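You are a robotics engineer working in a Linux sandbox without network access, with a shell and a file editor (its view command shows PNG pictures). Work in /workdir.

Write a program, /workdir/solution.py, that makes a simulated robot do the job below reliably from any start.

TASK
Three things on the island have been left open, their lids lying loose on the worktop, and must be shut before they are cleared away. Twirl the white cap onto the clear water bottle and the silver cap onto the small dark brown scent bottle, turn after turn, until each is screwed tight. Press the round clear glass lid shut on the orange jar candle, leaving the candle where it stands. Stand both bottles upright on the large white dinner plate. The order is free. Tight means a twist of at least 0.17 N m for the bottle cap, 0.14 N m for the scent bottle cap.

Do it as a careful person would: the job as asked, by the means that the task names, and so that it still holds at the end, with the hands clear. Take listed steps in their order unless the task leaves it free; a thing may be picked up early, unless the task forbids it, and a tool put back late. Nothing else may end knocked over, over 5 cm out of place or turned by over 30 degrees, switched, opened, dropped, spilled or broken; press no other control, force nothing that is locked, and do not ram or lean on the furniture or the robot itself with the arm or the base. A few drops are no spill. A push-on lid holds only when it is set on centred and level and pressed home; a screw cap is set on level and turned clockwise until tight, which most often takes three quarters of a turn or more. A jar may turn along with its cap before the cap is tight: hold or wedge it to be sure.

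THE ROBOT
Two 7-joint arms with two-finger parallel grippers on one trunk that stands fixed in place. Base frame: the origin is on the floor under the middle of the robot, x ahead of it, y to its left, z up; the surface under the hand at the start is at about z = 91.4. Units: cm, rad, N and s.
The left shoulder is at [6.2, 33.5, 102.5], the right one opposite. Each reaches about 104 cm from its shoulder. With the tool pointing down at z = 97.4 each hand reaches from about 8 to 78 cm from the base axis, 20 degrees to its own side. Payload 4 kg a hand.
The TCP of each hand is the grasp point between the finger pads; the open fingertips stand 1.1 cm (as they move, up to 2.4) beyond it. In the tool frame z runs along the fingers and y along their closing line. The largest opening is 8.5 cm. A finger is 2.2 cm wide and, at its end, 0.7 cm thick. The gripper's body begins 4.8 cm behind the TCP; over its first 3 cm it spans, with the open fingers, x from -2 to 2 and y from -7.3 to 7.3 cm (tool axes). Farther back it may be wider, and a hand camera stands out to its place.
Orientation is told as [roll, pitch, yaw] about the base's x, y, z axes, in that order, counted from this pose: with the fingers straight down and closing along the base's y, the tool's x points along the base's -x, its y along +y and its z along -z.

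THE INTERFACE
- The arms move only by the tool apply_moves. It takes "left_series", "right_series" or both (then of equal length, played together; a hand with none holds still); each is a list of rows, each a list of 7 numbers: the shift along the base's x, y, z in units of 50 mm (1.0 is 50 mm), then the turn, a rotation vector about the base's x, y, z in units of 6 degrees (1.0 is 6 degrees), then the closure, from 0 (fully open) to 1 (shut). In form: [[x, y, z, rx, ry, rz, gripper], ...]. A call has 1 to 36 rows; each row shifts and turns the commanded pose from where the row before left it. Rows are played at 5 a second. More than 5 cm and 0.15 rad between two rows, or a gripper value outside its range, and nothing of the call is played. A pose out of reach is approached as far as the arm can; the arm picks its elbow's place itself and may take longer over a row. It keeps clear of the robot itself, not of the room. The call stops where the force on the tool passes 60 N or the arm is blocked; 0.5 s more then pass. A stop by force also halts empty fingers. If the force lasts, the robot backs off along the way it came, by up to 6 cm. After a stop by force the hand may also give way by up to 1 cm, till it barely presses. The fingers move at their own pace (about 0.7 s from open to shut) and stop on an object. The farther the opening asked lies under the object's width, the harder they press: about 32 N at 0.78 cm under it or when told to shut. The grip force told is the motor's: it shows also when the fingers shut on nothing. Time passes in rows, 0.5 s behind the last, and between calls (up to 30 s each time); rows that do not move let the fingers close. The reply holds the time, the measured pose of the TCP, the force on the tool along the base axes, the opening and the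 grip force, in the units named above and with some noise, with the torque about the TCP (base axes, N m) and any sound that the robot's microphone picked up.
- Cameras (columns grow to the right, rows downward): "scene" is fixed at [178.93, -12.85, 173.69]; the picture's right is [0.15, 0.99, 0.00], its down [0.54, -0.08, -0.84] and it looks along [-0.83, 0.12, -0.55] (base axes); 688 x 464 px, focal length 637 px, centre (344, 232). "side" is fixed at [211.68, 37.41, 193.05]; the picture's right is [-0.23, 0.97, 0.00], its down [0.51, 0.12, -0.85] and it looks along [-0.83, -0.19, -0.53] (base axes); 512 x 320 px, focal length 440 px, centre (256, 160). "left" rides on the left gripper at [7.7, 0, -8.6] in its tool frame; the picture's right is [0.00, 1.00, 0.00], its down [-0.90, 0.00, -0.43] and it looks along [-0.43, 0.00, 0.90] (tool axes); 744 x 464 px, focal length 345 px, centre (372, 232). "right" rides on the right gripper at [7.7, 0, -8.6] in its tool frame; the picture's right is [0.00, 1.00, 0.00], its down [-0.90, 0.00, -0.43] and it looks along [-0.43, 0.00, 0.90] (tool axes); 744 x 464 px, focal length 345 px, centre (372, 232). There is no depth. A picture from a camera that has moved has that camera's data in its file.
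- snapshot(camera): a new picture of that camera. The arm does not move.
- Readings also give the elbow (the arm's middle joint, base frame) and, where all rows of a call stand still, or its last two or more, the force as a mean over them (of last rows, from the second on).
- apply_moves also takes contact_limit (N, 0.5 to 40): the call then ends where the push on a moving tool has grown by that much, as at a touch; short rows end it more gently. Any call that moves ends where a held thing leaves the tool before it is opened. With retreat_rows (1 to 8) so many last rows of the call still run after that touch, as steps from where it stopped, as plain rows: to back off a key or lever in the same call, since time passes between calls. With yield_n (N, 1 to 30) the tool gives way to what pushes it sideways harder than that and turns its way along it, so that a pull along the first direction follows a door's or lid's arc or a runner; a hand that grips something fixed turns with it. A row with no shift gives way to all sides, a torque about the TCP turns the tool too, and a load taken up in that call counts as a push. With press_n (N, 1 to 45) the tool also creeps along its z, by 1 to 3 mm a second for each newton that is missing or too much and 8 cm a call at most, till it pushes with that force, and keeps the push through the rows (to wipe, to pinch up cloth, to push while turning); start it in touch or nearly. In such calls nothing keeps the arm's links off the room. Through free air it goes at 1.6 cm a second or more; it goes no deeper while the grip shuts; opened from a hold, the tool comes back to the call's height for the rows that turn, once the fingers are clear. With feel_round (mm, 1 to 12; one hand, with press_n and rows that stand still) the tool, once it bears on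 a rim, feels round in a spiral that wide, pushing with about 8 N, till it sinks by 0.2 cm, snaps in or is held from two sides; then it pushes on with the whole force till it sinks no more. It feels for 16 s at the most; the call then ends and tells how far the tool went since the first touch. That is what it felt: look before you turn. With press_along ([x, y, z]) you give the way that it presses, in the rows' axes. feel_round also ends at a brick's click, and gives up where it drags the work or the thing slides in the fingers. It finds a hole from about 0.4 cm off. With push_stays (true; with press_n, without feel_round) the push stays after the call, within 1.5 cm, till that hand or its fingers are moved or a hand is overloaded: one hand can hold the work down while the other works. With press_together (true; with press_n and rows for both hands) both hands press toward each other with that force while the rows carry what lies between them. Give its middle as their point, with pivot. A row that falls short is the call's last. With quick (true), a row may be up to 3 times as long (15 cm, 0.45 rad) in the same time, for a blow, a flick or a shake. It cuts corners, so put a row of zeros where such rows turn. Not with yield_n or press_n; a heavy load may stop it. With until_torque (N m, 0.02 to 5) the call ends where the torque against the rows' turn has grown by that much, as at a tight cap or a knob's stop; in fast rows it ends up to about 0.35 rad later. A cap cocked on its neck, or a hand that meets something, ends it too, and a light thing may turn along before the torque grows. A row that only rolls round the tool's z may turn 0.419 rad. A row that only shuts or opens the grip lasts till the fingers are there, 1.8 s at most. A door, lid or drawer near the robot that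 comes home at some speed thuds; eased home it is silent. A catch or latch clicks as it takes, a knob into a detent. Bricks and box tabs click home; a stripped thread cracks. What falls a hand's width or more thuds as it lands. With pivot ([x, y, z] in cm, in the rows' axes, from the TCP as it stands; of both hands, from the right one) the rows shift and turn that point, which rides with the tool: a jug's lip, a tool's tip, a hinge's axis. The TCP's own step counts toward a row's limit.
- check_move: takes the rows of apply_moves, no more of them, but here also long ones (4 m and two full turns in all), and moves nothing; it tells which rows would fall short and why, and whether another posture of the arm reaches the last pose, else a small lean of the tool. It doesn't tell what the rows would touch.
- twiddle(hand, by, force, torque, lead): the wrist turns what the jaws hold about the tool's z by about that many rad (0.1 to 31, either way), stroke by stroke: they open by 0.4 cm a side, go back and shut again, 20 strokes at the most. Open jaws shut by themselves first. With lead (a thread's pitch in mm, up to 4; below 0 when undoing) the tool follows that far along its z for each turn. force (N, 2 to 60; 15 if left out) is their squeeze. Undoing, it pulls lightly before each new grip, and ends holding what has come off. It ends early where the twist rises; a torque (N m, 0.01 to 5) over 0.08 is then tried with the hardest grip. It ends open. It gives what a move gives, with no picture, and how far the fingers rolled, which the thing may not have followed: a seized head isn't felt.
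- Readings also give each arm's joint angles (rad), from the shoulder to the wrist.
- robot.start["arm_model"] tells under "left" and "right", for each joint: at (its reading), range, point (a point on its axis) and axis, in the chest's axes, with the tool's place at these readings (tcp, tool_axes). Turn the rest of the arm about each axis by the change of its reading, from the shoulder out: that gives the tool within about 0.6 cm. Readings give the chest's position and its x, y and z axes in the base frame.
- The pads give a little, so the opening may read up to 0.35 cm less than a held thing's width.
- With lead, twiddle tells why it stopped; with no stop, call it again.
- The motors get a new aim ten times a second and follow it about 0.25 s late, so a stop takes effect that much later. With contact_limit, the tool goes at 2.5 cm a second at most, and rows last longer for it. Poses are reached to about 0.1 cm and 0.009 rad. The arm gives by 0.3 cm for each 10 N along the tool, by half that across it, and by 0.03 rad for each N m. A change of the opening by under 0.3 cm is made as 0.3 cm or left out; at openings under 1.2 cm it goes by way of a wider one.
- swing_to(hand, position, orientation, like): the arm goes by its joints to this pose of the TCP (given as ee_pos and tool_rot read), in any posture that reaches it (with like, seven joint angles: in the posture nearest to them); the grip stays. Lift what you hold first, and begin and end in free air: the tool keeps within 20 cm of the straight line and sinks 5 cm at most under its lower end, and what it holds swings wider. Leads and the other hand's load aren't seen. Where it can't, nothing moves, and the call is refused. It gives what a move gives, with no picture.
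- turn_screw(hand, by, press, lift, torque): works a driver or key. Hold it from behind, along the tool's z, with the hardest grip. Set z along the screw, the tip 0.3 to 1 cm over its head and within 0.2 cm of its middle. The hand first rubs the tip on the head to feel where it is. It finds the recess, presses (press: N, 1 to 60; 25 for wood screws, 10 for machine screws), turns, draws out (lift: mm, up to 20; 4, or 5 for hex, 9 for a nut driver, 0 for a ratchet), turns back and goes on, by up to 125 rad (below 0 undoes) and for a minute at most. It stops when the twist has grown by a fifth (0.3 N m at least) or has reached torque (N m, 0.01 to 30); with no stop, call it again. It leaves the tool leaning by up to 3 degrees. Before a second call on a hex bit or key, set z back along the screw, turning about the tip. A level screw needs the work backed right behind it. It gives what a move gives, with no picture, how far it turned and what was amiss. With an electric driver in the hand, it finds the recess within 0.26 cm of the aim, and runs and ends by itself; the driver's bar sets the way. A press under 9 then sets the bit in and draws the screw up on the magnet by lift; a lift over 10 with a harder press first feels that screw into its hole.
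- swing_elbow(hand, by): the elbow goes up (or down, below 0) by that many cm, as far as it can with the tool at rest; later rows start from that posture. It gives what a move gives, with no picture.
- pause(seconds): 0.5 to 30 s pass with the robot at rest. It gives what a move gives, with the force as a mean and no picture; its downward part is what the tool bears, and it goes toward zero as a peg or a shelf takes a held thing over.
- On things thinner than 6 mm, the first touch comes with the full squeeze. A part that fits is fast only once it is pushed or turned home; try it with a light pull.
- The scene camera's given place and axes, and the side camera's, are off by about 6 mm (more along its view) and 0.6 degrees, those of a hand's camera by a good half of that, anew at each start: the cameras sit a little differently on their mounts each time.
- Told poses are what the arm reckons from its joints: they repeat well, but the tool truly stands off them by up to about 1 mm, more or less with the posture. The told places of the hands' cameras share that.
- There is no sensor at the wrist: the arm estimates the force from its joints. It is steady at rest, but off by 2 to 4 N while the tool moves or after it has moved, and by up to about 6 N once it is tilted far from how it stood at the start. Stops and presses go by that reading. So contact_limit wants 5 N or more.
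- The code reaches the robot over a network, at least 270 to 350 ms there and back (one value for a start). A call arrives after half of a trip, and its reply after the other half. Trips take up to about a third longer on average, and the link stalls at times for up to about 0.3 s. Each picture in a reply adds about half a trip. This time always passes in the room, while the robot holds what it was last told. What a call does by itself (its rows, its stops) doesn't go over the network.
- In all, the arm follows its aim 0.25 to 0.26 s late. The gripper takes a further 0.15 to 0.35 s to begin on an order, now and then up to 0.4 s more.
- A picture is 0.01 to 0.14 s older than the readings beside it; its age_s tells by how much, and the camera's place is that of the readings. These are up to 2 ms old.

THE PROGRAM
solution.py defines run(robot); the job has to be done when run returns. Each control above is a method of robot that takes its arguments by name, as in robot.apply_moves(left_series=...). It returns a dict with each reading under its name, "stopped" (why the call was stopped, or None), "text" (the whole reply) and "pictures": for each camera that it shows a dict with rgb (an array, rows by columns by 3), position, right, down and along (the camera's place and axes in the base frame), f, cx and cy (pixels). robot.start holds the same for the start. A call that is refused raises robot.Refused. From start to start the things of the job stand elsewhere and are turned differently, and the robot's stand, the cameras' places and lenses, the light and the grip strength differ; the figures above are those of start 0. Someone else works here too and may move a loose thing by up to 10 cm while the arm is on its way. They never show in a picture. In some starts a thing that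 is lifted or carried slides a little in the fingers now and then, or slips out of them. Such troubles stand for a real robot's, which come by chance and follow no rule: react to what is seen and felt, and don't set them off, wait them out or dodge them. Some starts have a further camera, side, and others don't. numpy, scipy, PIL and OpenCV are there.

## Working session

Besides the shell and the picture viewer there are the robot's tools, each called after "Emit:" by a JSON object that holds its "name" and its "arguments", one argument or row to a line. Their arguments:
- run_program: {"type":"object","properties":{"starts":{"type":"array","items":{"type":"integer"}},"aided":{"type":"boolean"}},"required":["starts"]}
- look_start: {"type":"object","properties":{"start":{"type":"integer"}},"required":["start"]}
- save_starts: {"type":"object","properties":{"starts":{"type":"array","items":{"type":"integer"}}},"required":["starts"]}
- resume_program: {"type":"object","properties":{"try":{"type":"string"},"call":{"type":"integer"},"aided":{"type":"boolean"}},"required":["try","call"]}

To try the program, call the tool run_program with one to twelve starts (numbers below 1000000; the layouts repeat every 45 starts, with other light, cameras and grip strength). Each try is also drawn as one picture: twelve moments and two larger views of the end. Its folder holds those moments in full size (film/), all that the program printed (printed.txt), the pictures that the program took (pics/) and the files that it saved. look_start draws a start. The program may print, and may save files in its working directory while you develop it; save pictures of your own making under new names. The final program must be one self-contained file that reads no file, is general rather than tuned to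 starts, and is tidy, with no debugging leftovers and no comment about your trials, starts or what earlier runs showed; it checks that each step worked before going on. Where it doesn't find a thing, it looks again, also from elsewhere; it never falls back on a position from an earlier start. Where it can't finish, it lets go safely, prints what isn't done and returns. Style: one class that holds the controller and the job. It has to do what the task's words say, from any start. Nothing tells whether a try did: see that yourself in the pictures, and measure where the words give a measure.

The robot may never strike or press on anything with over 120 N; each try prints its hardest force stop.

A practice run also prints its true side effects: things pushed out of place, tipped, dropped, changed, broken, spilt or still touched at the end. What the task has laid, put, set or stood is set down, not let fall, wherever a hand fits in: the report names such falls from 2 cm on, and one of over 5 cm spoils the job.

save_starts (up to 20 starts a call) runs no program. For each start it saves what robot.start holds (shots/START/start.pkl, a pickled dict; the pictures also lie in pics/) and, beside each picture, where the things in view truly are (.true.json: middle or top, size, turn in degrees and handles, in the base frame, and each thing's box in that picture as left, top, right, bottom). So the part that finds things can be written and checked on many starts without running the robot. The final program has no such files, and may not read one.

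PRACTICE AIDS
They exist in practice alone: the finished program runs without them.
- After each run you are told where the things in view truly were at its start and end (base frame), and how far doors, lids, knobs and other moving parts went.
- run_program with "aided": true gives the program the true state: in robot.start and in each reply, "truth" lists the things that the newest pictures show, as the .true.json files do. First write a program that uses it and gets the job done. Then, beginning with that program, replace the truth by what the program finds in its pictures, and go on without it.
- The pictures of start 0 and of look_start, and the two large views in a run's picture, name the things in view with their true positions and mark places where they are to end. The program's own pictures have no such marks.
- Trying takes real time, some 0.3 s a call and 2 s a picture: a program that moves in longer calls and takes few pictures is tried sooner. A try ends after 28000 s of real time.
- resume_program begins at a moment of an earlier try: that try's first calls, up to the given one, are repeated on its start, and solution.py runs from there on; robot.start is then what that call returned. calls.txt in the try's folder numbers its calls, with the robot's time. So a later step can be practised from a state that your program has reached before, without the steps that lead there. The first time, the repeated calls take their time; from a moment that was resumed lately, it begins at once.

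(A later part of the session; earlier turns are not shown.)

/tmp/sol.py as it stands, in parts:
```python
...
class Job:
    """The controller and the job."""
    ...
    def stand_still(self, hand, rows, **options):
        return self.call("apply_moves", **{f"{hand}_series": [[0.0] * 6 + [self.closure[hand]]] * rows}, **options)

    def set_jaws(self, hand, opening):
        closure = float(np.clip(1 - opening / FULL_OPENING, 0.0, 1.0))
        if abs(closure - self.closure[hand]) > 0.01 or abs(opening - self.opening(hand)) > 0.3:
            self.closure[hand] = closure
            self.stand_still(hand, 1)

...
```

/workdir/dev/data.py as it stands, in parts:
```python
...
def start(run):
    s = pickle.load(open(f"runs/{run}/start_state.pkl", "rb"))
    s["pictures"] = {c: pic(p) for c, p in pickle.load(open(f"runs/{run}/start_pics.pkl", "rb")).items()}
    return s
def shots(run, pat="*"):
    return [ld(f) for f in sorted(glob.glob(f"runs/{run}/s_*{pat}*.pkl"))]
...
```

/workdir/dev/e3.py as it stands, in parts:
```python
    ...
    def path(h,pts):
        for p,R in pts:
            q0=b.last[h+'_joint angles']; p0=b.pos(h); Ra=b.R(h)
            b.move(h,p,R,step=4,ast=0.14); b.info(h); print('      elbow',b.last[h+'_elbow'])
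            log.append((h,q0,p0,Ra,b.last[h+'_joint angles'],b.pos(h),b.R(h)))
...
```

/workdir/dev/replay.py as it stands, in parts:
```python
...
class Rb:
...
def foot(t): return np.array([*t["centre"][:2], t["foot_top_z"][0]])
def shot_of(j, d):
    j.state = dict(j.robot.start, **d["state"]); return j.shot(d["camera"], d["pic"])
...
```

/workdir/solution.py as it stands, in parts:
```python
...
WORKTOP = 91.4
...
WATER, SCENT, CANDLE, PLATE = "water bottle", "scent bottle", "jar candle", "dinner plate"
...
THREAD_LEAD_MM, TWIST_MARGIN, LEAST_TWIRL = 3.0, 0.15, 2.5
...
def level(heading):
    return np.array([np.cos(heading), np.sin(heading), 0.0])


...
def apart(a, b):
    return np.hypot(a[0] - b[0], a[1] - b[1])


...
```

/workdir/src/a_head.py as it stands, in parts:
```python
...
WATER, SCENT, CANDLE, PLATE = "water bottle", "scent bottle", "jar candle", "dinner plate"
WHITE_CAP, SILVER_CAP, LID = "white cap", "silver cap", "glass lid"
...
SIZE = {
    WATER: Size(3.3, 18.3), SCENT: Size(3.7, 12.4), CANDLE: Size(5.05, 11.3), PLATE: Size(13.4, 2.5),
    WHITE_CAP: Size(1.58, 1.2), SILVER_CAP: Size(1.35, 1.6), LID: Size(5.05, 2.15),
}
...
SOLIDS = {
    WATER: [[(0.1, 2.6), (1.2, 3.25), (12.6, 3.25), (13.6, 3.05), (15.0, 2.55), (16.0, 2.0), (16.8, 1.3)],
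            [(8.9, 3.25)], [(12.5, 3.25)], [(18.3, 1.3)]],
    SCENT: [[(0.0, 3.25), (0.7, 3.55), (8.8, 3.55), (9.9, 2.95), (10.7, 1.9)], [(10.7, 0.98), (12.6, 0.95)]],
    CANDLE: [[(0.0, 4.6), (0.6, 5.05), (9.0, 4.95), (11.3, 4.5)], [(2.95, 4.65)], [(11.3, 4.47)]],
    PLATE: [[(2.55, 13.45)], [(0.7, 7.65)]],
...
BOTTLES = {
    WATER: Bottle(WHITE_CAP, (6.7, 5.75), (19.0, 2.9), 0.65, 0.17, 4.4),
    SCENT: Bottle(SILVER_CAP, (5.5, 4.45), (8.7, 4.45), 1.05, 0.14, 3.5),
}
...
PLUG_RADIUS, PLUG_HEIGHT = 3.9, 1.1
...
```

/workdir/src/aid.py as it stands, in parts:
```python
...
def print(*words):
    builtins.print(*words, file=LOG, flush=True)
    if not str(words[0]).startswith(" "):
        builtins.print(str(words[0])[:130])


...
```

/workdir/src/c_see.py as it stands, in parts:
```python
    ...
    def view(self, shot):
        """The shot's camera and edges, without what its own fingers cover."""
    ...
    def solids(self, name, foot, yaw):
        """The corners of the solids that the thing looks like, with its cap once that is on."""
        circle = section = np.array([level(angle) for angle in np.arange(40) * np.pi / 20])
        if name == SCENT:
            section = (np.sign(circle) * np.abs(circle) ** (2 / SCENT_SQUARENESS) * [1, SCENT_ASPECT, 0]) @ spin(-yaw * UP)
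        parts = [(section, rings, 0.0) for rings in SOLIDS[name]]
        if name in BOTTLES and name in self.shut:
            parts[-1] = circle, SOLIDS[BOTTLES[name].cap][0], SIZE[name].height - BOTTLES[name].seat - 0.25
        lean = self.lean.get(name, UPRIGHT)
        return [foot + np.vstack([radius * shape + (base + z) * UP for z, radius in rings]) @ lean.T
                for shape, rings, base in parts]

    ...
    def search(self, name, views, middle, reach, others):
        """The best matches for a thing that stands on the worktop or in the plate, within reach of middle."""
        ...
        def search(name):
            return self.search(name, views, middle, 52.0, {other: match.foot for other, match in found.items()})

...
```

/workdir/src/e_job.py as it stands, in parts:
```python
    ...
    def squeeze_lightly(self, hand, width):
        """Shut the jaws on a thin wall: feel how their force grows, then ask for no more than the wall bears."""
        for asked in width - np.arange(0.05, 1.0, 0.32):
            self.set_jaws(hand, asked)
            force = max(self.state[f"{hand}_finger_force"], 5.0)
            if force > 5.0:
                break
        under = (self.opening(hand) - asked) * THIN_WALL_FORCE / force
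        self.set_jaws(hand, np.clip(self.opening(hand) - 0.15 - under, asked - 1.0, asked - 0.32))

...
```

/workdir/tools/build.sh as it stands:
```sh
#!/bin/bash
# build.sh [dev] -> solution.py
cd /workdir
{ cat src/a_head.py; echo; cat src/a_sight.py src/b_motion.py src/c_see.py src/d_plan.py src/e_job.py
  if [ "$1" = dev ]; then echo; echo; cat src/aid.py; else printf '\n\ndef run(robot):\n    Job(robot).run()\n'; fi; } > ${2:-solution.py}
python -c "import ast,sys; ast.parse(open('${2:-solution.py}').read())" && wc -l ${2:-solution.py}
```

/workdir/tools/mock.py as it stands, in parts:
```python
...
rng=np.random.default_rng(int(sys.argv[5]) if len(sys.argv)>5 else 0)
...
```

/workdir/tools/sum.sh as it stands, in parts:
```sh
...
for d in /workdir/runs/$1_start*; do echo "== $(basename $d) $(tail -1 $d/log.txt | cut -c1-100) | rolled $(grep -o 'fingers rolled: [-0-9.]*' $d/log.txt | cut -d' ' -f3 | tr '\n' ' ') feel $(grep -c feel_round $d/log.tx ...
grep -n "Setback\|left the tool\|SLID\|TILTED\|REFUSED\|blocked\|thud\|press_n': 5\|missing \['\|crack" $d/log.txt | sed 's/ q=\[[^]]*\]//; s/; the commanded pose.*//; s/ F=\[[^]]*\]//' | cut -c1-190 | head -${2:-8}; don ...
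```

```bash
cd /workdir; python - <<'E'
def sub(f,a,b):
    s=open(f).read(); assert s.count(a)==1,(f,a,s.count(a)); open(f,'w').write(s.replace(a,b))
sub('src/a_head.py','(19.0, 2.9)','(19.0, 2.8)')
sub('src/e_job.py','''            self.set_jaws(hand, asked)
            force = max(self.state[f"{hand}_finger_force"], 5.0)
            if force > 5.0:
                break
''','''            self.set_jaws(hand, asked)
            force = max(self.stand_still(hand, 2)[f"{hand}_finger_force"], 3.5)
            if force > 3.5:
                break
''')
sub('src/c_see.py','''        """The corners of the solids that the thing looks like, with its cap once that is on."""''','''        """The corners of the solids that the thing looks like, with its cap or lid once that is on."""''')
sub('src/c_see.py','''SIZE[name].height - BOTTLES[name].seat - 0.25
''','''SIZE[name].height - BOTTLES[name].seat - 0.25
        elif name in self.shut:
            parts[-1] = circle, SOLIDS[LID][0], SIZE[name].height - PLUG_HEIGHT
''')
E
cat > dev/candle.py <<'E'
import sys; sys.path.insert(0, "dev")
from replay import *
for run in sys.argv[1:]:
    D = [d for d in shots(run, "survey")][-4:]; j = Job(Rb(start(run)))
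    if len(D[0]["shut"]) < 3: continue
    j.mount = D[-1]["mount"]; T = {}
    for d in D: T.update(d["truth"])
    views = [j.view(shot_of(j, d)) for d in D]; out = run
    for shut in (set(), {CANDLE}):
        j.shut = shut
        m = j.search(CANDLE, views, foot(T[CANDLE]), 4.0, {})[0]
        out += "  %.2f %s" % (m.score, (m.foot - foot(T[CANDLE])).round(2))
    print(out, flush=True)
E
tools/build.sh "" /tmp/sol.py; OMP_NUM_THREADS=1 python dev/candle.py $(ls runs | grep '^01[69]_') 2>&1 | tail -30
```

```text
1361 /tmp/sol.py
016_start26  0.87 [0.15 0.05 0.  ]  0.88 [0.   0.05 0.  ]
016_start27  0.86 [ 0.05 -0.2   0.  ]  0.81 [ 0.2 -0.2  0. ]
016_start28  0.89 [0.05 0.   0.  ]  0.94 [0.1 0.  0. ]
016_start29  1.11 [-0.1 -0.1  0. ]  1.05 [-0.05 -0.05  0.  ]
016_start30  0.81 [-0.05 -0.15  0.  ]  0.81 [ 0.   -0.15  0.  ]
016_start31  1.00 [ 0.   -0.05  0.  ]  0.92 [ 0.  -0.1  0. ]
016_start32  0.82 [ 0.2 -0.2  0. ]  0.94 [ 0.25 -0.2   0.  ]
016_start33  0.85 [-0.55  0.1   0.  ]  0.87 [-0.25 -0.1   0.  ]
016_start34  1.04 [ 0.1  -0.05  0.  ]  0.97 [ 0.1  -0.05  0.  ]
016_start37  0.82 [-0.1  0.   0. ]  0.86 [-0.1  0.   0. ]
016_start38  0.94 [ 0.15 -0.2   0.  ]  0.87 [ 0.05 -0.1   0.  ]
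019_start30  0.79 [-0.05 -0.1   0.  ]  0.80 [ 0.  -0.2  0. ]
019_start33  0.86 [-0.2  -0.15  0.  ]  0.87 [-0.25 -0.1   0.  ]
019_start40  0.98 [0.   0.15 0.  ]  0.97 [0.05 0.05 0.  ]
019_start43  1.06 [ 0.   -0.05  0.  ]  0.99 [ 0.  -0.1  0. ]
019_start44  1.04 [ 0.25 -0.25  0.  ]  0.94 [ 0.25 -0.2   0.  ]
019_start60  0.98 [ 0.1  -0.15  0.  ]  0.96 [ 0.1  -0.05  0.  ]
019_start61  1.02 [-0.25 -0.1   0.  ]  0.91 [-0.15 -0.1   0.  ]
019_start62  0.96 [0.1  0.05 0.  ]  0.91 [0.05 0.05 0.  ]
019_start63  0.89 [-0.25 -0.15  0.  ]  0.89 [-0.15 -0.2   0.  ]
019_start64  0.81 [ 0.3 -0.2  0. ]  0.83 [ 0.3  -0.25  0.  ]
019_start65  1.06 [ 0.1  -0.15  0.  ]  1.05 [ 0.1 -0.1  0. ]
```

```bash
cd /workdir; python - <<'E'
def sub(f,a,b):
    s=open(f).read(); assert s.count(a)==1,(f,a,s.count(a)); open(f,'w').write(s.replace(a,b))
sub('src/c_see.py','''        """The corners of the solids that the thing looks like, with its cap or lid once that is on."""''','''        """The corners of the solids that the thing looks like, with its cap once that is on."""''')
sub('src/c_see.py','''        elif name in self.shut:
            parts[-1] = circle, SOLIDS[LID][0], SIZE[name].height - PLUG_HEIGHT
''','')
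E
cat > dev/faults.py <<'E'


class Faulty(Logged):
    """Falsifies the program's own belief, to exercise its reactions."""
    budget = 2
    undo = True

    def displace(self, name):
        for _ in range(200):
            p = self.place[name] + self.rng.uniform(2.5, 10) * level(self.rng.uniform(0, 6.3))
            if self.area.find_simplex(p[:2]) >= 0 and all(apart(p, q) > SIZE[name].radius + SIZE[m].radius + 1.5 for m, q in self.place.items() if m != name):
                print("FAULT", name, self.place[name].round(1), "believed at", p.round(1))
                self.place[name] = p
                self.budget -= 1
                return

    def next_step(self):
        if self.budget and self.rng.random() < 0.45:
            names = [n for n in self.place if self.place[n][2] < WORKTOP + 0.3 and not (n == PLATE and any(map(self.on_plate, BOTTLES)))]
            if all(n in self.shut for n in BOTTLES):
                names = [n for n in names if n == LID]
            if names:
                self.displace(names[self.rng.integers(len(names))])
        super().next_step()

    def scoop_lid(self, hand, heading, roll):
        scoop = super().scoop_lid(hand, heading, roll)
        if self.lid_fault:
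            self.lid_fault = False
            self.displace(CANDLE)
        return scoop

    def twirl(self, hand, name):
        global LEAST_TWIRL
        LEAST_TWIRL, self.undo = (9.0 if self.undo == name else 2.5), (None if self.undo == name else self.undo)
        if LEAST_TWIRL > 5: print("FAULT undo", name)
        return super().twirl(hand, name)


def run(robot):
    pickle.dump({c: dict(p, rgb=cv2.imencode(".png", p["rgb"])[1]) for c, p in robot.start["pictures"].items()}, open("start_pics.pkl", "wb"))
    pickle.dump({k: v for k, v in robot.start.items() if k != "pictures"}, open("start_state.pkl", "wb"))
    j = Faulty(robot)
    j.rng = np.random.default_rng(int(robot.start["pictures"]["scene"]["rgb"].sum()))
    j.undo = [WATER, SCENT, None, None][j.rng.integers(4)]
    j.lid_fault = j.rng.random() < 0.3
    j.run()
E
tools/build.sh dev; cat dev/faults.py >> solution.py
```

```text
1451 solution.py
```

Emit:
{"name": "run_program", "arguments": {
  "starts": [39,66,67,68,69,70,71,72,73,74,75,76],
  "aided": true
}}

```text
start 39: the program ran to its end; ended at 524 s after 207 calls; force stops 0; side effects: none; picture: runs/020_start39/film.png
truly, at the start (base frame, cm): room scent bottle middle [36.7, -6.2, 97.6], turned 49.0 degrees; jar candle middle [60.1, -1.7, 97.1], turned -15.0 degrees; dinner plate middle [59.2, 29.2, 92.6], turned -108.0 degrees; water bottle middle [36.6, -20.2, 100.5], turned -80.0 degrees; scent bottle cap middle [28.5, 15.0, 92.2], turned -90.0 degrees; bottle cap middle [28.5, -25.0, 92.0], turned -90.0 degrees
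truly, at the end (base frame, cm): room scent bottle middle [54.8, 28.8, 98.2], turned 34.0 degrees; jar candle middle [60.1, -1.7, 97.1], turned -15.0 degrees; dinner plate middle [59.2, 29.2, 92.6], turned -108.0 degrees; water bottle middle [63.0, 27.9, 101.2], turned -26.0 degrees; candle lid middle [60.1, -1.7, 102.8], turned -99.0 degrees
truly, parts that move: spray button slides from 0 (shut) to 3 (open) mm: -0 at the start, -0 to -0 on the way, -0 at the end; spray head slides from 0 (shut) to 70 (open) mm: -0 at the start, -0 to -0 on the way, -0 at the end
FAULT
Setback: the glass lid has been moved.
FAULT
Setback: the glass lid has been moved.
The job is done.

start 66: the program ran to its end; ended at 677 s after 253 calls; force stops 0; side effects: none; picture: runs/020_start66/film.png
truly, at the start (base frame, cm): room scent bottle middle [80.2, -4.1, 97.6], turned -53.0 degrees; jar candle middle [89.4, -21.9, 97.1], turned 118.0 degrees; dinner plate middle [92.9, 25.3, 92.6], turned 124.0 degrees; water bottle middle [61.9, 6.4, 100.5], turned -85.0 degrees; scent bottle cap middle [53.6, 15.0, 92.2], turned -90.0 degrees; bottle cap middle [53.6, -25.0, 92.0], turned -90.0 degrees
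truly, at the end (base frame, cm): room scent bottle middle [89.0, 24.9, 98.2], turned -5.0 degrees; jar candle middle [89.4, -21.9, 97.1], turned 118.0 degrees; dinner plate middle [92.9, 25.3, 92.6], turned 124.0 degrees; water bottle middle [96.8, 23.8, 101.2], turned -64.0 degrees; candle lid middle [89.4, -21.9, 102.8], turned -90.0 degrees
truly, parts that move: spray head slides from 0 (shut) to 70 (open) mm: -0 at the start, -0 to -0 on the way, -0 at the end; spray button slides from 0 (shut) to 3 (open) mm: -0 at the start, -0 to -0 on the way, -0 at the end
FAULT
Setback: the dinner plate has been moved.
FAULT
Setback: the left hand cannot bring the silver cap.
FAULT
Setback: the jar candle has been moved.
The job is done.

start 67: the program ran to its end; ended at 529 s after 199 calls; force stops 0; side effects: none; picture: runs/020_start67/film.png
truly, at the start (base frame, cm): room scent bottle middle [38.7, 22.7, 97.6], turned 122.0 degrees; jar candle middle [86.3, -12.7, 97.1], turned 123.0 degrees; dinner plate middle [65.5, 18.2, 92.6], turned -50.0 degrees; water bottle middle [36.4, -1.0, 100.5], turned -166.0 degrees; scent bottle cap middle [40.1, 10.0, 92.2], turned -90.0 degrees; bottle cap middle [40.1, -30.0, 92.0], turned -90.0 degrees
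truly, at the end (base frame, cm): room scent bottle middle [61.8, 17.4, 98.2], turned 40.0 degrees; jar candle middle [86.3, -12.7, 97.1], turned 123.0 degrees; dinner plate middle [65.5, 18.2, 92.6], turned -50.0 degrees; water bottle middle [69.7, 17.3, 101.2], turned -87.0 degrees; candle lid middle [86.3, -12.7, 102.8], turned -78.0 degrees; bottle cap middle [69.7, 17.3, 110.0], turned 116.0 degrees; scent bottle cap middle [61.8, 17.4, 103.9], turned -163.0 degrees
truly, parts that move: spray button slides from 0 (shut) to 3 (open) mm: -0 at the start, -0 to -0 on the way, -0 at the end; spray head slides from 0 (shut) to 70 (open) mm: -0 at the start, -0 to -0 on the way, -0 at the end
Setback: the scent bottle has slid too far down in the fingers.
FAULT
Setback: the glass lid has been moved.
The job is done.

start 68: the program ran to its end; ended at 242 s after 65 calls; force stops 0; side effects: water bottle cap tipped; water bottle is still touched; water bottle cap is still touched; picture: runs/020_start68/film.png
truly, at the start (base frame, cm): room scent bottle middle [53.2, 3.1, 97.6], turned -160.0 degrees; jar candle middle [98.2, -20.1, 97.1], turned 131.0 degrees; dinner plate middle [91.9, 14.6, 92.6], turned 74.0 degrees; water bottle middle [48.6, -25.6, 100.5], turned -177.0 degrees; scent bottle cap middle [56.1, 10.0, 92.2], turned -90.0 degrees; bottle cap middle [56.1, -30.0, 92.0], turned -90.0 degrees
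truly, at the end (base frame, cm): room scent bottle middle [53.2, 3.1, 97.6], turned -160.0 degrees; jar candle middle [98.2, -20.1, 97.1], turned 131.0 degrees; dinner plate middle [91.9, 14.6, 92.6], turned 74.0 degrees; water bottle middle [48.8, -25.9, 100.7], turned 175.0 degrees; bottle cap middle [42.1, -23.8, 100.7], turned 110.0 degrees; candle lid middle [70.0, -30.0, 92.5], turned -90.0 degrees; scent bottle cap middle [56.1, 10.0, 92.2], turned -90.0 degrees
truly, parts that move: spray button slides from 0 (shut) to 3 (open) mm: -0 at the start, -0 to -0 on the way, -0 at the end; spray head slides from 0 (shut) to 70 (open) mm: -0 at the start, -0 to -0 on the way, -0 at the end
FAULT
Setback: the water bottle has been moved.
FAULT undo
Setback: the right hand did not arrive: it fell short.
Setback: the right hand does not come up.
Setback: the right hand does not come up.
Setback: the right hand does not come up.
Not done: the water bottle is not shut; the scent bottle is not shut; the jar candle is not shut; the water bottle is not on the p

start 69: the program ran to its end; ended at 647 s after 224 calls; force stops 0; side effects: none; picture: runs/020_start69/film.png
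truly, at the start (base frame, cm): room scent bottle middle [67.7, 10.2, 97.6], turned 137.0 degrees; jar candle middle [62.0, -6.0, 97.1], turned -14.0 degrees; dinner plate middle [91.0, 22.3, 92.6], turned 73.0 degrees; water bottle middle [42.5, 4.4, 100.5], turned 93.0 degrees; bottle cap middle [42.0, -22.9, 92.0], turned -90.0 degrees; scent bottle cap middle [42.0, 17.1, 92.2], turned -90.0 degrees
truly, at the end (base frame, cm): room scent bottle middle [86.9, 22.5, 98.2], turned 174.0 degrees; jar candle middle [62.0, -6.0, 97.1], turned -14.0 degrees; dinner plate middle [91.0, 22.3, 92.6], turned 73.0 degrees; water bottle middle [94.3, 20.5, 101.2], turned -162.0 degrees; candle lid middle [61.9, -6.0, 102.8], turned -117.0 degrees
truly, parts that move: spray button slides from 0 (shut) to 3 (open) mm: -0 at the start, -0 to -0 on the way, -0 at the end; spray head slides from 0 (shut) to 70 (open) mm: -0 at the start, -0 to -0 on the way, -0 at the end
FAULT
Setback: the silver cap is not where it was.
FAULT
Setback: the glass lid has been moved.
FAULT
Setback: the right hand did not arrive: stopped in row 19 (right hand): the held thing left the tool; the commanded pose is now th
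The job is done.

start 70: the program ran to its end; ended at 330 s after 104 calls; force stops 0; side effects: scent cap tipped; scent bottle is still touched; picture: runs/020_start70/film.png
truly, at the start (base frame, cm): room scent bottle middle [33.6, 1.6, 97.6], turned 135.0 degrees; jar candle middle [39.1, -16.6, 97.1], turned 103.0 degrees; dinner plate middle [68.9, 10.4, 92.6], turned -4.0 degrees; water bottle middle [52.2, -28.2, 100.5], turned 175.0 degrees; scent bottle cap middle [32.6, 10.0, 92.2], turned -90.0 degrees; bottle cap middle [32.6, -30.0, 92.0], turned -90.0 degrees
truly, at the end (base frame, cm): room scent bottle middle [44.7, 1.9, 97.6], turned 78.0 degrees; jar candle middle [39.1, -16.6, 97.1], turned 103.0 degrees; dinner plate middle [68.9, 10.4, 92.6], turned -4.0 degrees; water bottle middle [72.5, 7.9, 101.2], turned -128.0 degrees; scent bottle cap middle [40.4, 5.6, 92.2], turned -109.0 degrees; bottle cap middle [72.5, 7.9, 110.0], turned 54.0 degrees; candle lid middle [75.0, -30.0, 92.5], turned -90.0 degrees
truly, parts that move: spray button slides from 0 (shut) to 3 (open) mm: -0 at the start, -0 to -0 on the way, -0 at the end; spray head slides from 0 (shut) to 70 (open) mm: -0 at the start, -0 to -0 on the way, -0 at the end
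FAULT undo
Setback: the right hand did not arrive: it fell short.
Setback: the right hand does not come up.
Setback: the right hand does not come up.
Setback: the right hand does not come up.
Not done: the scent bottle is not shut; the jar candle is not shut; the scent bottle is not on the plate.

start 71: the program ran to its end; ended at 748 s after 240 calls; force stops 0; side effects: none; picture: runs/020_start71/film.png
truly, at the start (base frame, cm): room scent bottle middle [56.7, 8.3, 97.6], turned -100.0 degrees; jar candle middle [83.3, -13.2, 97.1], turned -61.0 degrees; dinner plate middle [91.0, 13.7, 92.6], turned 145.0 degrees; water bottle middle [44.1, -3.2, 100.5], turned 96.0 degrees; scent bottle cap middle [47.0, 5.4, 92.2], turned -90.0 degrees; bottle cap middle [47.0, -34.6, 92.0], turned -90.0 degrees
truly, at the end (base frame, cm): room scent bottle middle [87.7, 13.4, 98.2], turned 125.0 degrees; jar candle middle [83.3, -13.2, 97.1], turned -61.0 degrees; dinner plate middle [91.0, 13.7, 92.6], turned 145.0 degrees; water bottle middle [95.2, 11.6, 101.2], turned 163.0 degrees; candle lid middle [83.3, -13.2, 102.7], turned -78.0 degrees; bottle cap middle [95.2, 11.6, 110.0], turned 107.0 degrees; scent bottle cap middle [87.7, 13.4, 103.9], turned 43.0 degrees
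truly, parts that move: spray head slides from 0 (shut) to 70 (open) mm: -0 at the start, -0 to -0 on the way, -0 at the end; spray button slides from 0 (shut) to 3 (open) mm: -0 at the start, -0 to -0 on the way, -0 at the end
FAULT
Setback: the jar candle has been moved.
FAULT
Setback: the jar candle has been moved.
FAULT undo
FAULT
Setback: the jar candle is not where it was.
The job is done.

start 72: the program ran to its end; ended at 583 s after 219 calls; force stops 0; side effects: none; picture: runs/020_start72/film.png
truly, at the start (base frame, cm): room scent bottle middle [70.9, -8.9, 97.6], turned -29.0 degrees; jar candle middle [93.6, -6.7, 97.1], turned 144.0 degrees; dinner plate middle [74.7, 17.3, 92.6], turned -175.0 degrees; water bottle middle [58.0, -13.8, 100.5], turned -161.0 degrees; scent bottle cap middle [55.7, 10.0, 92.2], turned -90.0 degrees; bottle cap middle [55.7, -30.0, 92.0], turned -90.0 degrees
truly, at the end (base frame, cm): room scent bottle middle [71.0, 17.4, 98.2], turned -56.0 degrees; jar candle middle [93.6, -6.7, 97.1], turned 144.0 degrees; dinner plate middle [74.7, 17.3, 92.6], turned -175.0 degrees; water bottle middle [78.9, 15.0, 101.2], turned -140.0 degrees; bottle cap middle [78.9, 15.0, 110.0], turned 54.0 degrees; candle lid middle [93.6, -6.7, 102.7], turned -79.0 degrees; scent bottle cap middle [71.0, 17.4, 103.9], turned -74.0 degrees
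truly, parts that move: spray button slides from 0 (shut) to 3 (open) mm: -0 at the start, -0 to -0 on the way, -0 at the end; spray head slides from 0 (shut) to 70 (open) mm: -0 at the start, -0 to -0 on the way, -0 at the end
FAULT
FAULT
Setback: the glass lid has been moved.
FAULT
Setback: the right hand did not arrive: stopped in row 9 (right hand): the held thing left the tool; the commanded pose is now the
The job is done.

start 73: the program ran to its end; ended at 540 s after 203 calls; force stops 0; side effects: none; picture: runs/020_start73/film.png
truly, at the start (base frame, cm): room scent bottle middle [41.0, -12.2, 97.6], turned 4.0 degrees; jar candle middle [86.0, -16.1, 97.1], turned 40.0 degrees; dinner plate middle [80.8, 14.2, 92.6], turned -87.0 degrees; water bottle middle [59.2, -9.5, 100.5], turned -97.0 degrees; scent bottle cap middle [41.7, 10.0, 92.2], turned -90.0 degrees; bottle cap middle [41.7, -30.0, 92.0], turned -90.0 degrees
truly, at the end (base frame, cm): room scent bottle middle [76.6, 14.9, 98.2], turned -55.0 degrees; jar candle middle [86.0, -16.1, 97.1], turned 40.0 degrees; dinner plate middle [80.8, 14.2, 92.6], turned -87.0 degrees; water bottle middle [84.0, 12.3, 101.2], turned -35.0 degrees; candle lid middle [86.0, -16.1, 102.7], turned -81.0 degrees; bottle cap middle [84.0, 12.3, 110.0], turned 82.0 degrees; scent bottle cap middle [76.6, 14.9, 103.9], turned -78.0 degrees
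truly, parts that move: spray button slides from 0 (shut) to 3 (open) mm: -0 at the start, -0 to -0 on the way, -0 at the end
FAULT
Setback: the scent bottle has been moved.
FAULT
Setback: the silver cap has been moved.
The job is done.

start 74: the program ran to its end; ended at 659 s after 267 calls; force stops 0; side effects: none; picture: runs/020_start74/film.png
truly, at the start (base frame, cm): room scent bottle middle [46.2, 26.0, 97.6], turned 44.0 degrees; jar candle middle [74.6, -9.9, 97.1], turned 174.0 degrees; dinner plate middle [89.7, 21.2, 92.6], turned 131.0 degrees; water bottle middle [55.0, -29.1, 100.5], turned -169.0 degrees; scent bottle cap middle [47.0, 19.2, 92.2], turned -90.0 degrees; bottle cap middle [47.0, -20.8, 92.0], turned -90.0 degrees
truly, at the end (base frame, cm): room scent bottle middle [85.7, 20.8, 98.2], turned -6.0 degrees; jar candle middle [74.6, -9.9, 97.1], turned 174.0 degrees; dinner plate middle [89.7, 21.2, 92.6], turned 131.0 degrees; water bottle middle [93.8, 19.4, 101.2], turned -115.0 degrees; candle lid middle [74.6, -9.9, 102.8], turned -80.0 degrees
truly, parts that move: spray button slides from 0 (shut) to 3 (open) mm: -0 at the start, -0 to -0 on the way, -0 at the end; spray head slides from 0 (shut) to 70 (open) mm: -0 at the start, -0 to -0 on the way, -0 at the end
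FAULT
Setback: the jar candle has been moved.
FAULT
Setback: the glass lid has been moved.
FAULT
Setback: the jar candle has been moved.
The job is done.

start 75: the program ran to its end; ended at 489 s after 188 calls; force stops 0; side effects: none; picture: runs/020_start75/film.png
truly, at the start (base frame, cm): room scent bottle middle [48.9, 22.9, 97.6], turned 105.0 degrees; jar candle middle [95.5, -5.6, 97.1], turned -18.0 degrees; dinner plate middle [92.0, 20.1, 92.6], turned -105.0 degrees; water bottle middle [31.4, -18.3, 100.5], turned 83.0 degrees; bottle cap middle [47.4, -25.0, 92.0], turned -90.0 degrees; scent bottle cap middle [47.4, 15.0, 92.2], turned -90.0 degrees
truly, at the end (base frame, cm): room scent bottle middle [88.4, 19.9, 98.2], turned -9.0 degrees; jar candle middle [95.5, -5.6, 97.1], turned -18.0 degrees; dinner plate middle [92.0, 20.1, 92.6], turned -105.0 degrees; water bottle middle [96.0, 18.3, 101.2], turned 147.0 degrees; candle lid middle [95.5, -5.6, 102.8], turned -79.0 degrees
truly, parts that move: spray head slides from 0 (shut) to 70 (open) mm: -0 at the start, -0 to -0 on the way, -0 at the end; spray button slides from 0 (shut) to 3 (open) mm: -0 at the start, -0 to -0 on the way, -0 at the end
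FAULT
FAULT
Setback: the jar candle has been moved.
The job is done.

start 76: the program ran to its end; ended at 691 s after 231 calls; force stops 0; side effects: none; picture: runs/020_start76/film.png
truly, at the start (base frame, cm): room scent bottle middle [36.0, 6.8, 97.6], turned 177.0 degrees; jar candle middle [73.4, 0.8, 97.1], turned 64.0 degrees; dinner plate middle [71.8, 28.0, 92.6], turned 174.0 degrees; water bottle middle [40.7, -29.7, 100.5], turned -87.0 degrees; scent bottle cap middle [47.0, 9.4, 92.2], turned -90.0 degrees; bottle cap middle [47.0, -30.6, 92.0], turned -90.0 degrees
truly, at the end (base frame, cm): room scent bottle middle [68.1, 27.5, 98.2], turned 137.0 degrees; jar candle middle [73.4, 0.8, 97.1], turned 64.0 degrees; dinner plate middle [71.8, 28.0, 92.6], turned 174.0 degrees; water bottle middle [75.9, 26.3, 101.2], turned -32.0 degrees; candle lid middle [73.4, 0.8, 102.7], turned -71.0 degrees; bottle cap middle [75.9, 26.3, 110.0], turned -17.0 degrees
truly, parts that move: spray button slides from 0 (shut) to 3 (open) mm: -0 at the start, -0 to -0 on the way, -0 at the end; spray head slides from 0 (shut) to 70 (open) mm: -0 at the start, -0 to -0 on the way, -0 at the end
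FAULT
Setback: the water bottle has been moved.
FAULT
Setback: the jar candle has been moved.
Setback: the right hand did not arrive: stopped in row 15 (right hand): the held thing left the tool; the commanded pose is now th
FAULT undo
The job is done.
```

```bash
cd /workdir; for r in 68 70 71 76; do echo == $r; grep -A14 "FAULT undo" runs/020_start$r/log.txt | sed 's/; the commanded pose.*//' | cut -c1-330; done
```

```text
== 68
FAULT undo water bottle
  #47 t=170 twirl/twirl r {'by': 12.0, 'torque': 0.32, 'lead': 3.0} p=[48.47, -25.75, 111.45] w=4.74 gf=0 F=[-2.9, 1.3, -0.9] q=[0.0, 0.3, -0.2, 1.3, 0.1, 1.5, -0.7] fingers rolled: 4.381; strokes: 4; stopped: the twist at the wrist rose to the torque asked for (141s)
  #48 t=207 twirl/twirl r {'by': -8.0, 'lead': -3.0} p=[48.28, -25.77, 112.46] w=3.15 gf=30 F=[-3.2, 1.7, -2.6] q=[-0.6, 0.5, -1.3, 1.3, 0.5, 1.7, 3.1] fingers rolled: -7.348; strokes: 4; stopped: it has come off its thread and is still held (161s)
  #49 t=208 twirl/set_jaws r  p=[48.28, -25.77, 112.45] w=3.15 gf=29 F=[-3.1, 1.7, -2.6] q=[-0.6, 0.5, -1.3, 1.3, 0.5, 1.7, 3.1]  (5s)
  #50 t=216 cap_bottle/carry r  p=[45.3, -24.38, 112.87] w=3.15 gf=30 F=[-2.8, 1.1, -1.5] q=[-0.5, 1.0, -2.1, 1.4, 1.0, 2.0, 3.1]  (32s)
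  #51 t=222 cap_bottle/carry r  p=[43.01, -23.11, 111.39] w=3.11 gf=30 F=[-4.1, 3.8, -2.5] q=[-0.5, 1.0, -2.3, 1.5, 1.0, 2.1, 3.1]  (23s)
Setback: the right hand did not arrive: it fell short.
  #52 t=226 touch_down/lower r {'contact_limit': 6.0} p=[43.08, -23.05, 105.92] w=3.11 gf=30 F=[-1.6, 2.1, -0.3] q=[-0.6, 1.1, -2.2, 1.7, 1.0, 1.9, 3.0] stopped in row 18 (right hand): touch (19s)
  #53 t=228 touch_down/lower r {'contact_limit': 6.0} p=[42.98, -23.08, 104.63] w=3.11 gf=30 F=[-1.9, 2.1, 0.5] q=[-0.6, 1.1, -2.2, 1.7, 1.1, 1.9, 3.0] stopped in row 6 (right hand): touch (10s)
  #54 t=230 touch_down/lower r {'contact_limit': 6.0} p=[42.99, -22.99, 104.62] w=3.11 gf=30 F=[-3.2, 2.8, 0.1] q=[-0.6, 1.1, -2.2, 1.7, 1.1, 1.9, 3.0] stopped in row 3 (right hand): touch (6s)
  #55 t=231 let_go/set_jaws r  p=[42.93, -23.06, 104.61] w=4.88 gf=0 F=[-5.3, 3.5, -1.8] q=[-0.6, 1.1, -2.2, 1.7, 1.1, 1.9, 3.0]  (6s)
  #56 t=233 put_down/let_go r  p=[42.58, -23.44, 108.48] w=4.96 gf=0 F=[-2.2, 2.7, -0.1] q=[-0.6, 1.1, -2.2, 1.6, 1.0, 2.0, 3.1]  (6s)
  #57 t=234 clear_hands/rise r  p=[42.58, -23.39, 112.04] w=4.96 gf=0 F=[-1.5, 2.5, -1.1] q=[-0.5, 1.0, -2.3, 1.5, 1.0, 2.0, 3.1] right hand out of reach, approached as far as the arm can: row 1 (row 1: joint 6, 7 at its end (1 is at the shoulder); short by 0.5 cm and 0.0 rad) (5s)
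Setback: the right hand does not come up.
  #58 t=235 _run_code/clear_hands r  p=[42.28, -23.4, 112.7] w=4.92 gf=0 F=[-2.2, 0.4, -1.5] q=[-0.5, 1.0, -2.3, 1.5, 1.0, 2.1, 3.1] right hand out of reach, approached as far as the arm can: row 1 (row 1: joint 6, 7 at its end (1 is at the shoulder); short by 0.9 cm and 0.0 rad) (5s)
== 70
FAULT undo scent bottle
  #87 t=259 twirl/twirl r {'by': 12.0, 'torque': 0.29000000000000004, 'lead': 3.0} p=[44.64, 1.93, 105.19] w=4.07 gf=0 F=[-0.1, 0.7, -1.7] q=[0.8, 0.5, 0.1, 1.2, -0.1, 1.5, -0.6] fingers rolled: 4.433; strokes: 4; stopped: the twist at the wrist rose to the torque asked for (119s)
  #88 t=294 twirl/twirl r {'by': -8.0, 'lead': -3.0} p=[44.65, 1.78, 106.05] w=2.64 gf=27 F=[0.1, 1.7, 0.0] q=[0.3, 0.6, -0.8, 1.1, 0.4, 1.6, 2.9] fingers rolled: -6.999; strokes: 4; stopped: it has come off its thread and is still held (150s)
  #89 t=295 twirl/set_jaws r  p=[44.65, 1.78, 106.03] w=2.64 gf=27 F=[0.1, 1.7, 0.0] q=[0.3, 0.6, -0.8, 1.1, 0.4, 1.6, 2.9]  (5s)
  #90 t=303 cap_bottle/carry r  p=[41.4, 0.88, 107.17] w=2.64 gf=27 F=[0.4, 1.6, 0.1] q=[0.2, 1.1, -2.0, 1.3, 1.3, 2.0, 3.1]  (30s)
  #91 t=310 cap_bottle/carry r  p=[38.7, 0.48, 106.07] w=2.64 gf=27 F=[-1.5, -0.1, 0.0] q=[0.2, 1.2, -2.1, 1.4, 1.3, 2.0, 3.1]  (25s)
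Setback: the right hand did not arrive: it fell short.
  #92 t=315 touch_down/lower r {'contact_limit': 6.0} p=[38.65, 0.42, 98.96] w=2.64 gf=27 F=[-0.5, 0.4, -1.0] q=[0.1, 1.2, -2.0, 1.6, 1.3, 1.8, 3.0] stopped in row 23 (right hand): touch (19s)
  #93 t=316 touch_down/lower r {'contact_limit': 6.0} p=[38.61, 0.42, 98.88] w=2.64 gf=27 F=[-0.5, -0.4, -0.4] q=[0.1, 1.2, -2.0, 1.6, 1.3, 1.8, 3.0] stopped in row 2 (right hand): touch (4s)
  #94 t=318 let_go/set_jaws r  p=[38.4, 0.42, 98.92] w=4.31 gf=0 F=[-7.7, -0.6, -1.1] q=[0.1, 1.2, -2.0, 1.6, 1.3, 1.8, 3.0]  (4s)
  #95 t=320 put_down/let_go r  p=[38.42, -0.02, 102.83] w=4.49 gf=0 F=[-0.7, 1.0, -3.8] q=[0.1, 1.2, -2.0, 1.5, 1.2, 1.9, 3.1]  (5s)
  #96 t=321 clear_hands/rise r  p=[38.33, -0.11, 107.25] w=4.49 gf=0 F=[0.6, -1.1, -0.4] q=[0.2, 1.1, -2.2, 1.4, 1.2, 2.1, 3.1] right hand out of reach, approached as far as the arm can: row 2 (row 2: joint 6, 7 at its end (1 is at the shoulder); short by 4.2 cm and 0.0 rad) (3s)
Setback: the right hand does not come up.
  #97 t=322 _run_code/clear_hands r  p=[38.14, -0.18, 108.17] w=4.49 gf=0 F=[1.1, -0.9, -0.7] q=[0.2, 1.1, -2.2, 1.4, 1.2, 2.1, 3.1] right hand out of reach, approached as far as the arm can: row 2 (row 2: joint 6, 7 at its end (1 is at the shoulder); short by 1.1 cm and 0.0 rad) (3s)
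  #98 t=323 clear_hands/rise r  p=[37.89, -0.2, 109.08] w=4.49 gf=0 F=[0.1, -0.3, -1.0] q=[0.2, 1.1, -2.2, 1.4, 1.2, 2.1, 3.1] right hand out of reach, approached as far as the arm can: row 1 (row 1: joint 6, 7 at its end (1 is at the shoulder); short by 3.2 cm and 0.0 rad) (3s)
== 71
FAULT undo scent bottle
  #130 t=434 twirl/twirl l {'by': 12.0, 'torque': 0.29000000000000004, 'lead': 3.0} p=[58.77, 9.56, 105.13] w=4.11 gf=0 F=[0.8, -0.9, -0.9] q=[0.5, 0.7, 0.1, 0.9, -0.1, 1.6, 0.8] fingers rolled: 4.363; strokes: 4; stopped: the twist at the wrist rose to the torque asked for (77s)
  #131 t=468 twirl/twirl l {'by': -8.0, 'lead': -3.0} p=[58.77, 9.51, 105.92] w=2.67 gf=26 F=[0.5, -0.2, -1.1] q=[0.7, 0.7, 0.8, 0.9, -0.5, 1.7, -2.8] fingers rolled: -6.999; strokes: 4; stopped: it has come off its thread and is still held (95s)
  #132 t=469 twirl/set_jaws l  p=[58.77, 9.51, 105.91] w=2.67 gf=27 F=[0.5, -0.3, -1.1] q=[0.7, 0.7, 0.8, 0.9, -0.5, 1.7, -2.8]  (4s)
  #133 t=477 cap_bottle/carry l  p=[57.51, 10.15, 109.13] w=2.67 gf=26 F=[0.4, -2.4, -1.5] q=[0.6, 0.6, 0.4, 0.8, -0.3, 1.7, -1.3]  (24s)
  #134 t=484 cap_bottle/carry l  p=[56.35, 10.76, 109.69] w=2.67 gf=27 F=[0.0, -1.5, -0.3] q=[0.5, 0.6, 0.2, 0.9, -0.1, 1.7, 0.1]  (20s)
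   slide silver cap 0.08 err [-0.04, 0.05, 0.23]
   saw scent bottle [58.7, 9.6, 91.4] s=1.18 err=[-0.12, 0.02, -0.03] yaw err 1
  #136 t=487 set_cap_on/carry l  p=[58.65, 9.64, 106.7] w=2.67 gf=27 F=[0.0, -1.6, 1.0] q=[0.5, 0.7, 0.2, 0.8, -0.1, 1.6, 0.1]  (7s)
  #137 t=490 set_cap_on/lower l {'contact_limit': 6.0} p=[58.66, 9.64, 105.4] w=2.67 gf=27 F=[1.2, -1.1, 0.1] q=[0.5, 0.7, 0.1, 0.9, -0.1, 1.6, 0.1] stopped in row 12 (left hand): touch (9s)
  #138 t=519 twirl/twirl l {'by': 12.0, 'torque': 0.29000000000000004, 'lead': 3.0} p=[58.69, 9.66, 105.12] w=4.11 gf=0 F=[0.3, -0.2, -0.2] q=[0.4, 0.7, -0.1, 0.9, 0.0, 1.6, 0.6] fingers rolled: 4.538; strokes: 4; stopped: the twist at the wrist rose to the torque asked for (79s)
  #139 t=520 shut_a_bottle/cap_bottle l  p=[58.7, 9.65, 109.07] w=4.11 gf=0 F=[-0.6, -1.3, -1.8] q=[0.4, 0.7, -0.1, 0.7, 0.0, 1.7, 0.6]  (5s)
  #140 t=522 fly/rise l  p=[58.7, 9.61, 124.43] w=4.08 gf=0 F=[0.3, -1.0, -1.8] q=[0.4, 0.5, -0.1, 0.7, 0.0, 1.7, 0.6]  (4s)
  #141 t=526 fly/swing l  p=[29.12, 60.56, 128.38] w=4.08 gf=0 F=[1.4, -1.6, -0.4] q=[-0.8, -0.0, 0.1, 1.1, 0.0, 1.8, 0.0]  (12s)
  #142 t=530 deliver/carry r  p=[71.4, 11.12, 107.46] w=7.11 gf=26 F=[-1.7, -1.3, -3.0] q=[0.3, 0.8, -0.1, 1.4, -1.8, 0.8, 2.3]  (10s)
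== 76
FAULT undo water bottle
  #117 t=356 twirl/twirl r {'by': 12.0, 'torque': 0.32, 'lead': 3.0} p=[37.87, -22.82, 111.4] w=4.77 gf=0 F=[-1.2, -0.9, -0.7] q=[0.3, 0.1, -0.0, 1.6, -0.0, 1.5, -0.7] fingers rolled: 4.643; strokes: 4; stopped: the twist at the wrist rose to the torque asked for (94s)
  #118 t=390 twirl/twirl r {'by': -8.0, 'lead': -3.0} p=[37.96, -22.85, 112.22] w=3.11 gf=20 F=[-1.9, -1.9, 0.2] q=[0.1, 0.1, -0.2, 1.6, 0.0, 1.5, 2.7] fingers rolled: -6.475; strokes: 4; stopped: it has come off its thread and is still held (109s)
  #119 t=391 twirl/set_jaws r  p=[37.96, -22.85, 112.22] w=3.11 gf=20 F=[-2.1, -1.9, 0.3] q=[0.1, 0.1, -0.2, 1.6, 0.0, 1.5, 2.7]  (4s)
  #120 t=399 cap_bottle/carry r  p=[36.0, -23.52, 115.06] w=3.11 gf=20 F=[-2.0, 0.2, 0.5] q=[0.2, 0.0, -0.1, 1.5, -0.0, 1.6, 1.0]  (27s)
  #121 t=404 cap_bottle/carry r  p=[34.77, -23.96, 115.24] w=3.11 gf=20 F=[-0.9, -1.3, 0.3] q=[0.1, -0.0, -0.1, 1.5, -0.0, 1.6, 0.0]  (17s)
   slide white cap -0.32 err [0.03, -0.04, -0.14]
   saw water bottle [38.0, -23.0, 91.4] s=1.09 err=[0.13, -0.23, -0.02]
  #123 t=407 set_cap_on/carry r  p=[37.95, -23.04, 112.76] w=3.11 gf=20 F=[-0.7, -1.3, 0.5] q=[0.2, 0.1, -0.2, 1.5, 0.0, 1.5, 0.0]  (7s)
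  #124 t=408 set_cap_on/settle r  p=[37.95, -23.03, 112.69] w=3.11 gf=20 F=[-0.9, -1.7, 0.3] q=[0.2, 0.1, -0.2, 1.5, 0.0, 1.5, 0.0]  (3s)
  #125 t=410 set_cap_on/lower r {'contact_limit': 6.0} p=[37.95, -22.98, 112.06] w=3.11 gf=20 F=[-0.2, -1.1, 1.5] q=[0.2, 0.1, -0.2, 1.6, 0.0, 1.5, 0.0] stopped in row 6 (right hand): touch (6s)
  #126 t=417 cap_bottle/set_cap_on r {'press_n': 8, 'feel_round': 4} p=[37.89, -22.7, 111.44] w=3.11 gf=20 F=[-1.6, -2.0, 1.4] q=[0.2, 0.1, -0.2, 1.6, 0.0, 1.5, -0.0] the right tool went since the first touch: [-0.07, 0.31, -0.61]; stopped in row 3 (right hand): it sank and bears again, or is held from two sides
  #127 t=447 twirl/twirl r {'by': 12.0, 'torque': 0.32, 'lead': 3.0} p=[37.93, -22.76, 111.11] w=4.77 gf=0 F=[-2.2, -0.9, 0.2] q=[0.2, 0.1, -0.1, 1.6, 0.0, 1.5, -0.7] fingers rolled: 4.643; strokes: 4; stopped: the twist at the wrist rose to the torque asked for (97s)
  #128 t=449 shut_a_bottle/cap_bottle r  p=[37.9, -22.78, 115.12] w=4.77 gf=0 F=[-1.3, -1.5, -0.4] q=[0.2, 0.1, -0.1, 1.5, 0.0, 1.6, -0.7]  (5s)
  #129 t=450 fly/rise r  p=[37.87, -22.74, 124.42] w=4.77 gf=0 F=[-1.8, -0.5, 0.0] q=[0.2, 0.1, -0.1, 1.1, 0.0, 1.9, -0.7]  (4s)
```

```bash
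cd /workdir; for r in 67 69 72 76; do echo == $r; grep -B3 -A12 "left the tool;\|slid too far" runs/020_start$r/log.txt | grep -v "fly\|survey\|mounts\|set_jaws. " | sed 's/ q=\[[^]]*\]//; s/ F=\[[^]]*\]//; s/; the commanded pose.*//' | cut -c1-170 | head -14; done; for d in runs/020_start*; do echo "$(basename $d): $(grep 'squeeze_lightly' $d/log.txt | sed -E 's/.*p=\[[^,]*, [^,]*, ([0-9]*)[.0-9]*\] w=([0-9.]*) gf=([0-9]*).*/z\1:\2\/\3/' | tr '\n' ' ')"; done
```

```text
== 67
   SLID scent bottle 3.53
   SLID scent bottle 3.53
   slide scent bottle 3.50 err [-0.1, -0.13, 0.03]
Setback: the scent bottle has slid too far down in the fingers.
  #97 t=307 clear_hands/put_down r  p=[49.48, 6.01, 103.59] w=4.45 gf=35  (8s)
  #98 t=310 touch_down/lower r {'contact_limit': 6.0} p=[49.51, 6.13, 100.36] w=4.45 gf=35 stopped in row 12 (right hand): touch (12s)
  #99 t=312 let_go/set_jaws r  p=[49.51, 6.13, 100.35] w=7.47 gf=0  (6s)
  #100 t=314 put_down/let_go r  p=[47.47, 2.59, 101.87] w=7.47 gf=0  (8s)
  #101 t=316 clear_hands/rise r  p=[47.58, 2.57, 124.43] w=7.47 gf=0  (8s)
== 69
  #185 t=551 scoop_lid/set_jaws r  p=[65.48, -30.04, 95.85] w=1.06 gf=31  (2s)
FAULT jar candle [62.  -6.1 91.4] believed at [67.4 -1.9 91.4]
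  #186 t=553 set_lid_on/carry r  p=[64.72, -30.33, 99.71] w=0.79 gf=31  (5s)
  #187 t=558 set_lid_on/carry r  p=[55.39, -5.65, 106.79] w=0.00 gf=24 stopped in row 19 (right hand): the held thing left the tool
Setback: the right hand did not arrive: stopped in row 19 (right hand): the held thing left the tool
  #188 t=560 _run_code/clear_hands r  p=[52.38, -5.49, 106.88] w=0.00 gf=24  (2s)
  #189 t=561 clear_hands/rise r  p=[52.33, -5.4, 124.32] w=0.00 gf=24  (3s)
   found dinner plate [91.0, 22.2, 91.4] s=1.05 err=[0.05, -0.1, 0.0]
   found jar candle [62.1, -6.1, 91.4] s=1.06 err=[0.1, -0.1, 0.0]
== 72
  #154 t=439 scoop_lid/scoop_lid r  p=[70.44, -30.28, 95.81] w=3.23 gf=0  (7s)
  #155 t=441 scoop_lid/set_jaws r  p=[70.48, -30.19, 95.82] w=1.03 gf=22  (4s)
FAULT jar candle [93.6 -6.7 91.4] believed at [84.9 -8.  91.4]
  #156 t=443 set_lid_on/carry r  p=[69.69, -30.27, 99.59] w=0.00 gf=17 stopped in row 9 (right hand): the held thing left the tool
Setback: the right hand did not arrive: stopped in row 9 (right hand): the held thing left the tool
  #157 t=445 _run_code/clear_hands r  p=[66.67, -30.39, 99.67] w=0.00 gf=16  (4s)
  #158 t=447 clear_hands/rise r  p=[66.61, -30.44, 124.43] w=0.00 gf=16  (4s)
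   found dinner plate [74.6, 17.2, 91.4] s=1.05 err=[-0.05, -0.05, 0.0]
   found jar candle [93.8, -6.8, 91.4] s=1.05 err=[0.15, -0.05, 0.0]
== 76
  #73 t=211 cap_bottle/take r  p=[47.03, -30.74, 94.11] w=4.92 gf=0  (7s)
  #74 t=212 take/settle r  p=[47.1, -30.74, 93.98] w=4.92 gf=0  (3s)
  #75 t=214 shut_on/set_jaws r  p=[47.1, -30.74, 93.99] w=3.15 gf=19  (6s)
  #76 t=218 cap_bottle/carry r  p=[52.42, -8.96, 107.16] w=2.11 gf=0 heard: thud; stopped in row 15 (right hand): the held thing left the tool
Setback: the right hand did not arrive: stopped in row 15 (right hand): the held thing left the tool
  #77 t=219 let_go/set_jaws r  p=[52.42, -8.96, 107.17] w=4.92 gf=0  (6s)
  #78 t=220 put_down/let_go r  p=[52.4, -8.99, 110.69] w=4.92 gf=0  (4s)
  #79 t=222 clear_hands/rise r  p=[52.47, -9.0, 124.4] w=4.92 gf=0  (4s)
  #81 t=228 let_go/set_jaws l  p=[37.77, -22.84, 98.19] w=8.47 gf=0  (10s)
  #82 t=230 put_down/let_go l  p=[33.81, -15.93, 99.69] w=8.47 gf=0  (19s)
  #83 t=232 clear_hands/rise l  p=[33.72, -15.96, 124.22] w=8.47 gf=0  (20s)
020_start39: z110:2.73/0 z110:2.73/0 z110:2.56/6 z110:2.56/5 z110:2.48/38 z98:5.80/8 z98:5.80/8 z98:5.67/17 
020_start66: z98:5.92/7 z98:5.92/7 z98:5.76/21 z97:5.92/5 z97:5.92/5 z97:5.59/20 
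020_start67: z98:5.88/5 z98:5.92/5 z98:5.65/29 
020_start68: z98:5.88/7 z98:5.88/7 z98:5.74/19 
020_start69: z98:5.84/7 z98:5.84/6 z98:5.68/18 
020_start70: z98:5.87/7 z98:5.87/7 z98:5.76/15 
020_start71: z98:5.91/4 z98:5.91/4 z98:5.61/24 
020_start72: z98:5.92/7 z98:5.92/7 z98:5.81/18 z98:5.96/7 z98:5.96/8 z98:5.81/18 
020_start73: z110:2.72/0 z110:2.72/0 z110:2.69/10 z110:2.69/10 z110:2.69/29 z98:5.82/7 z98:5.82/7 z98:5.73/15 
020_start74: z98:5.89/5 z98:5.89/5 z98:5.63/26 z98:5.89/6 z98:5.89/5 z98:5.63/26 
020_start75: z98:5.92/8 z98:5.92/8 z98:5.80/21 
020_start76: z98:5.88/4 z98:5.88/4 z98:5.70/18 z98:5.88/4 z98:5.88/4 z98:5.70/19 z98:5.88/5 z98:5.88/4 z98:5.74/15 
```

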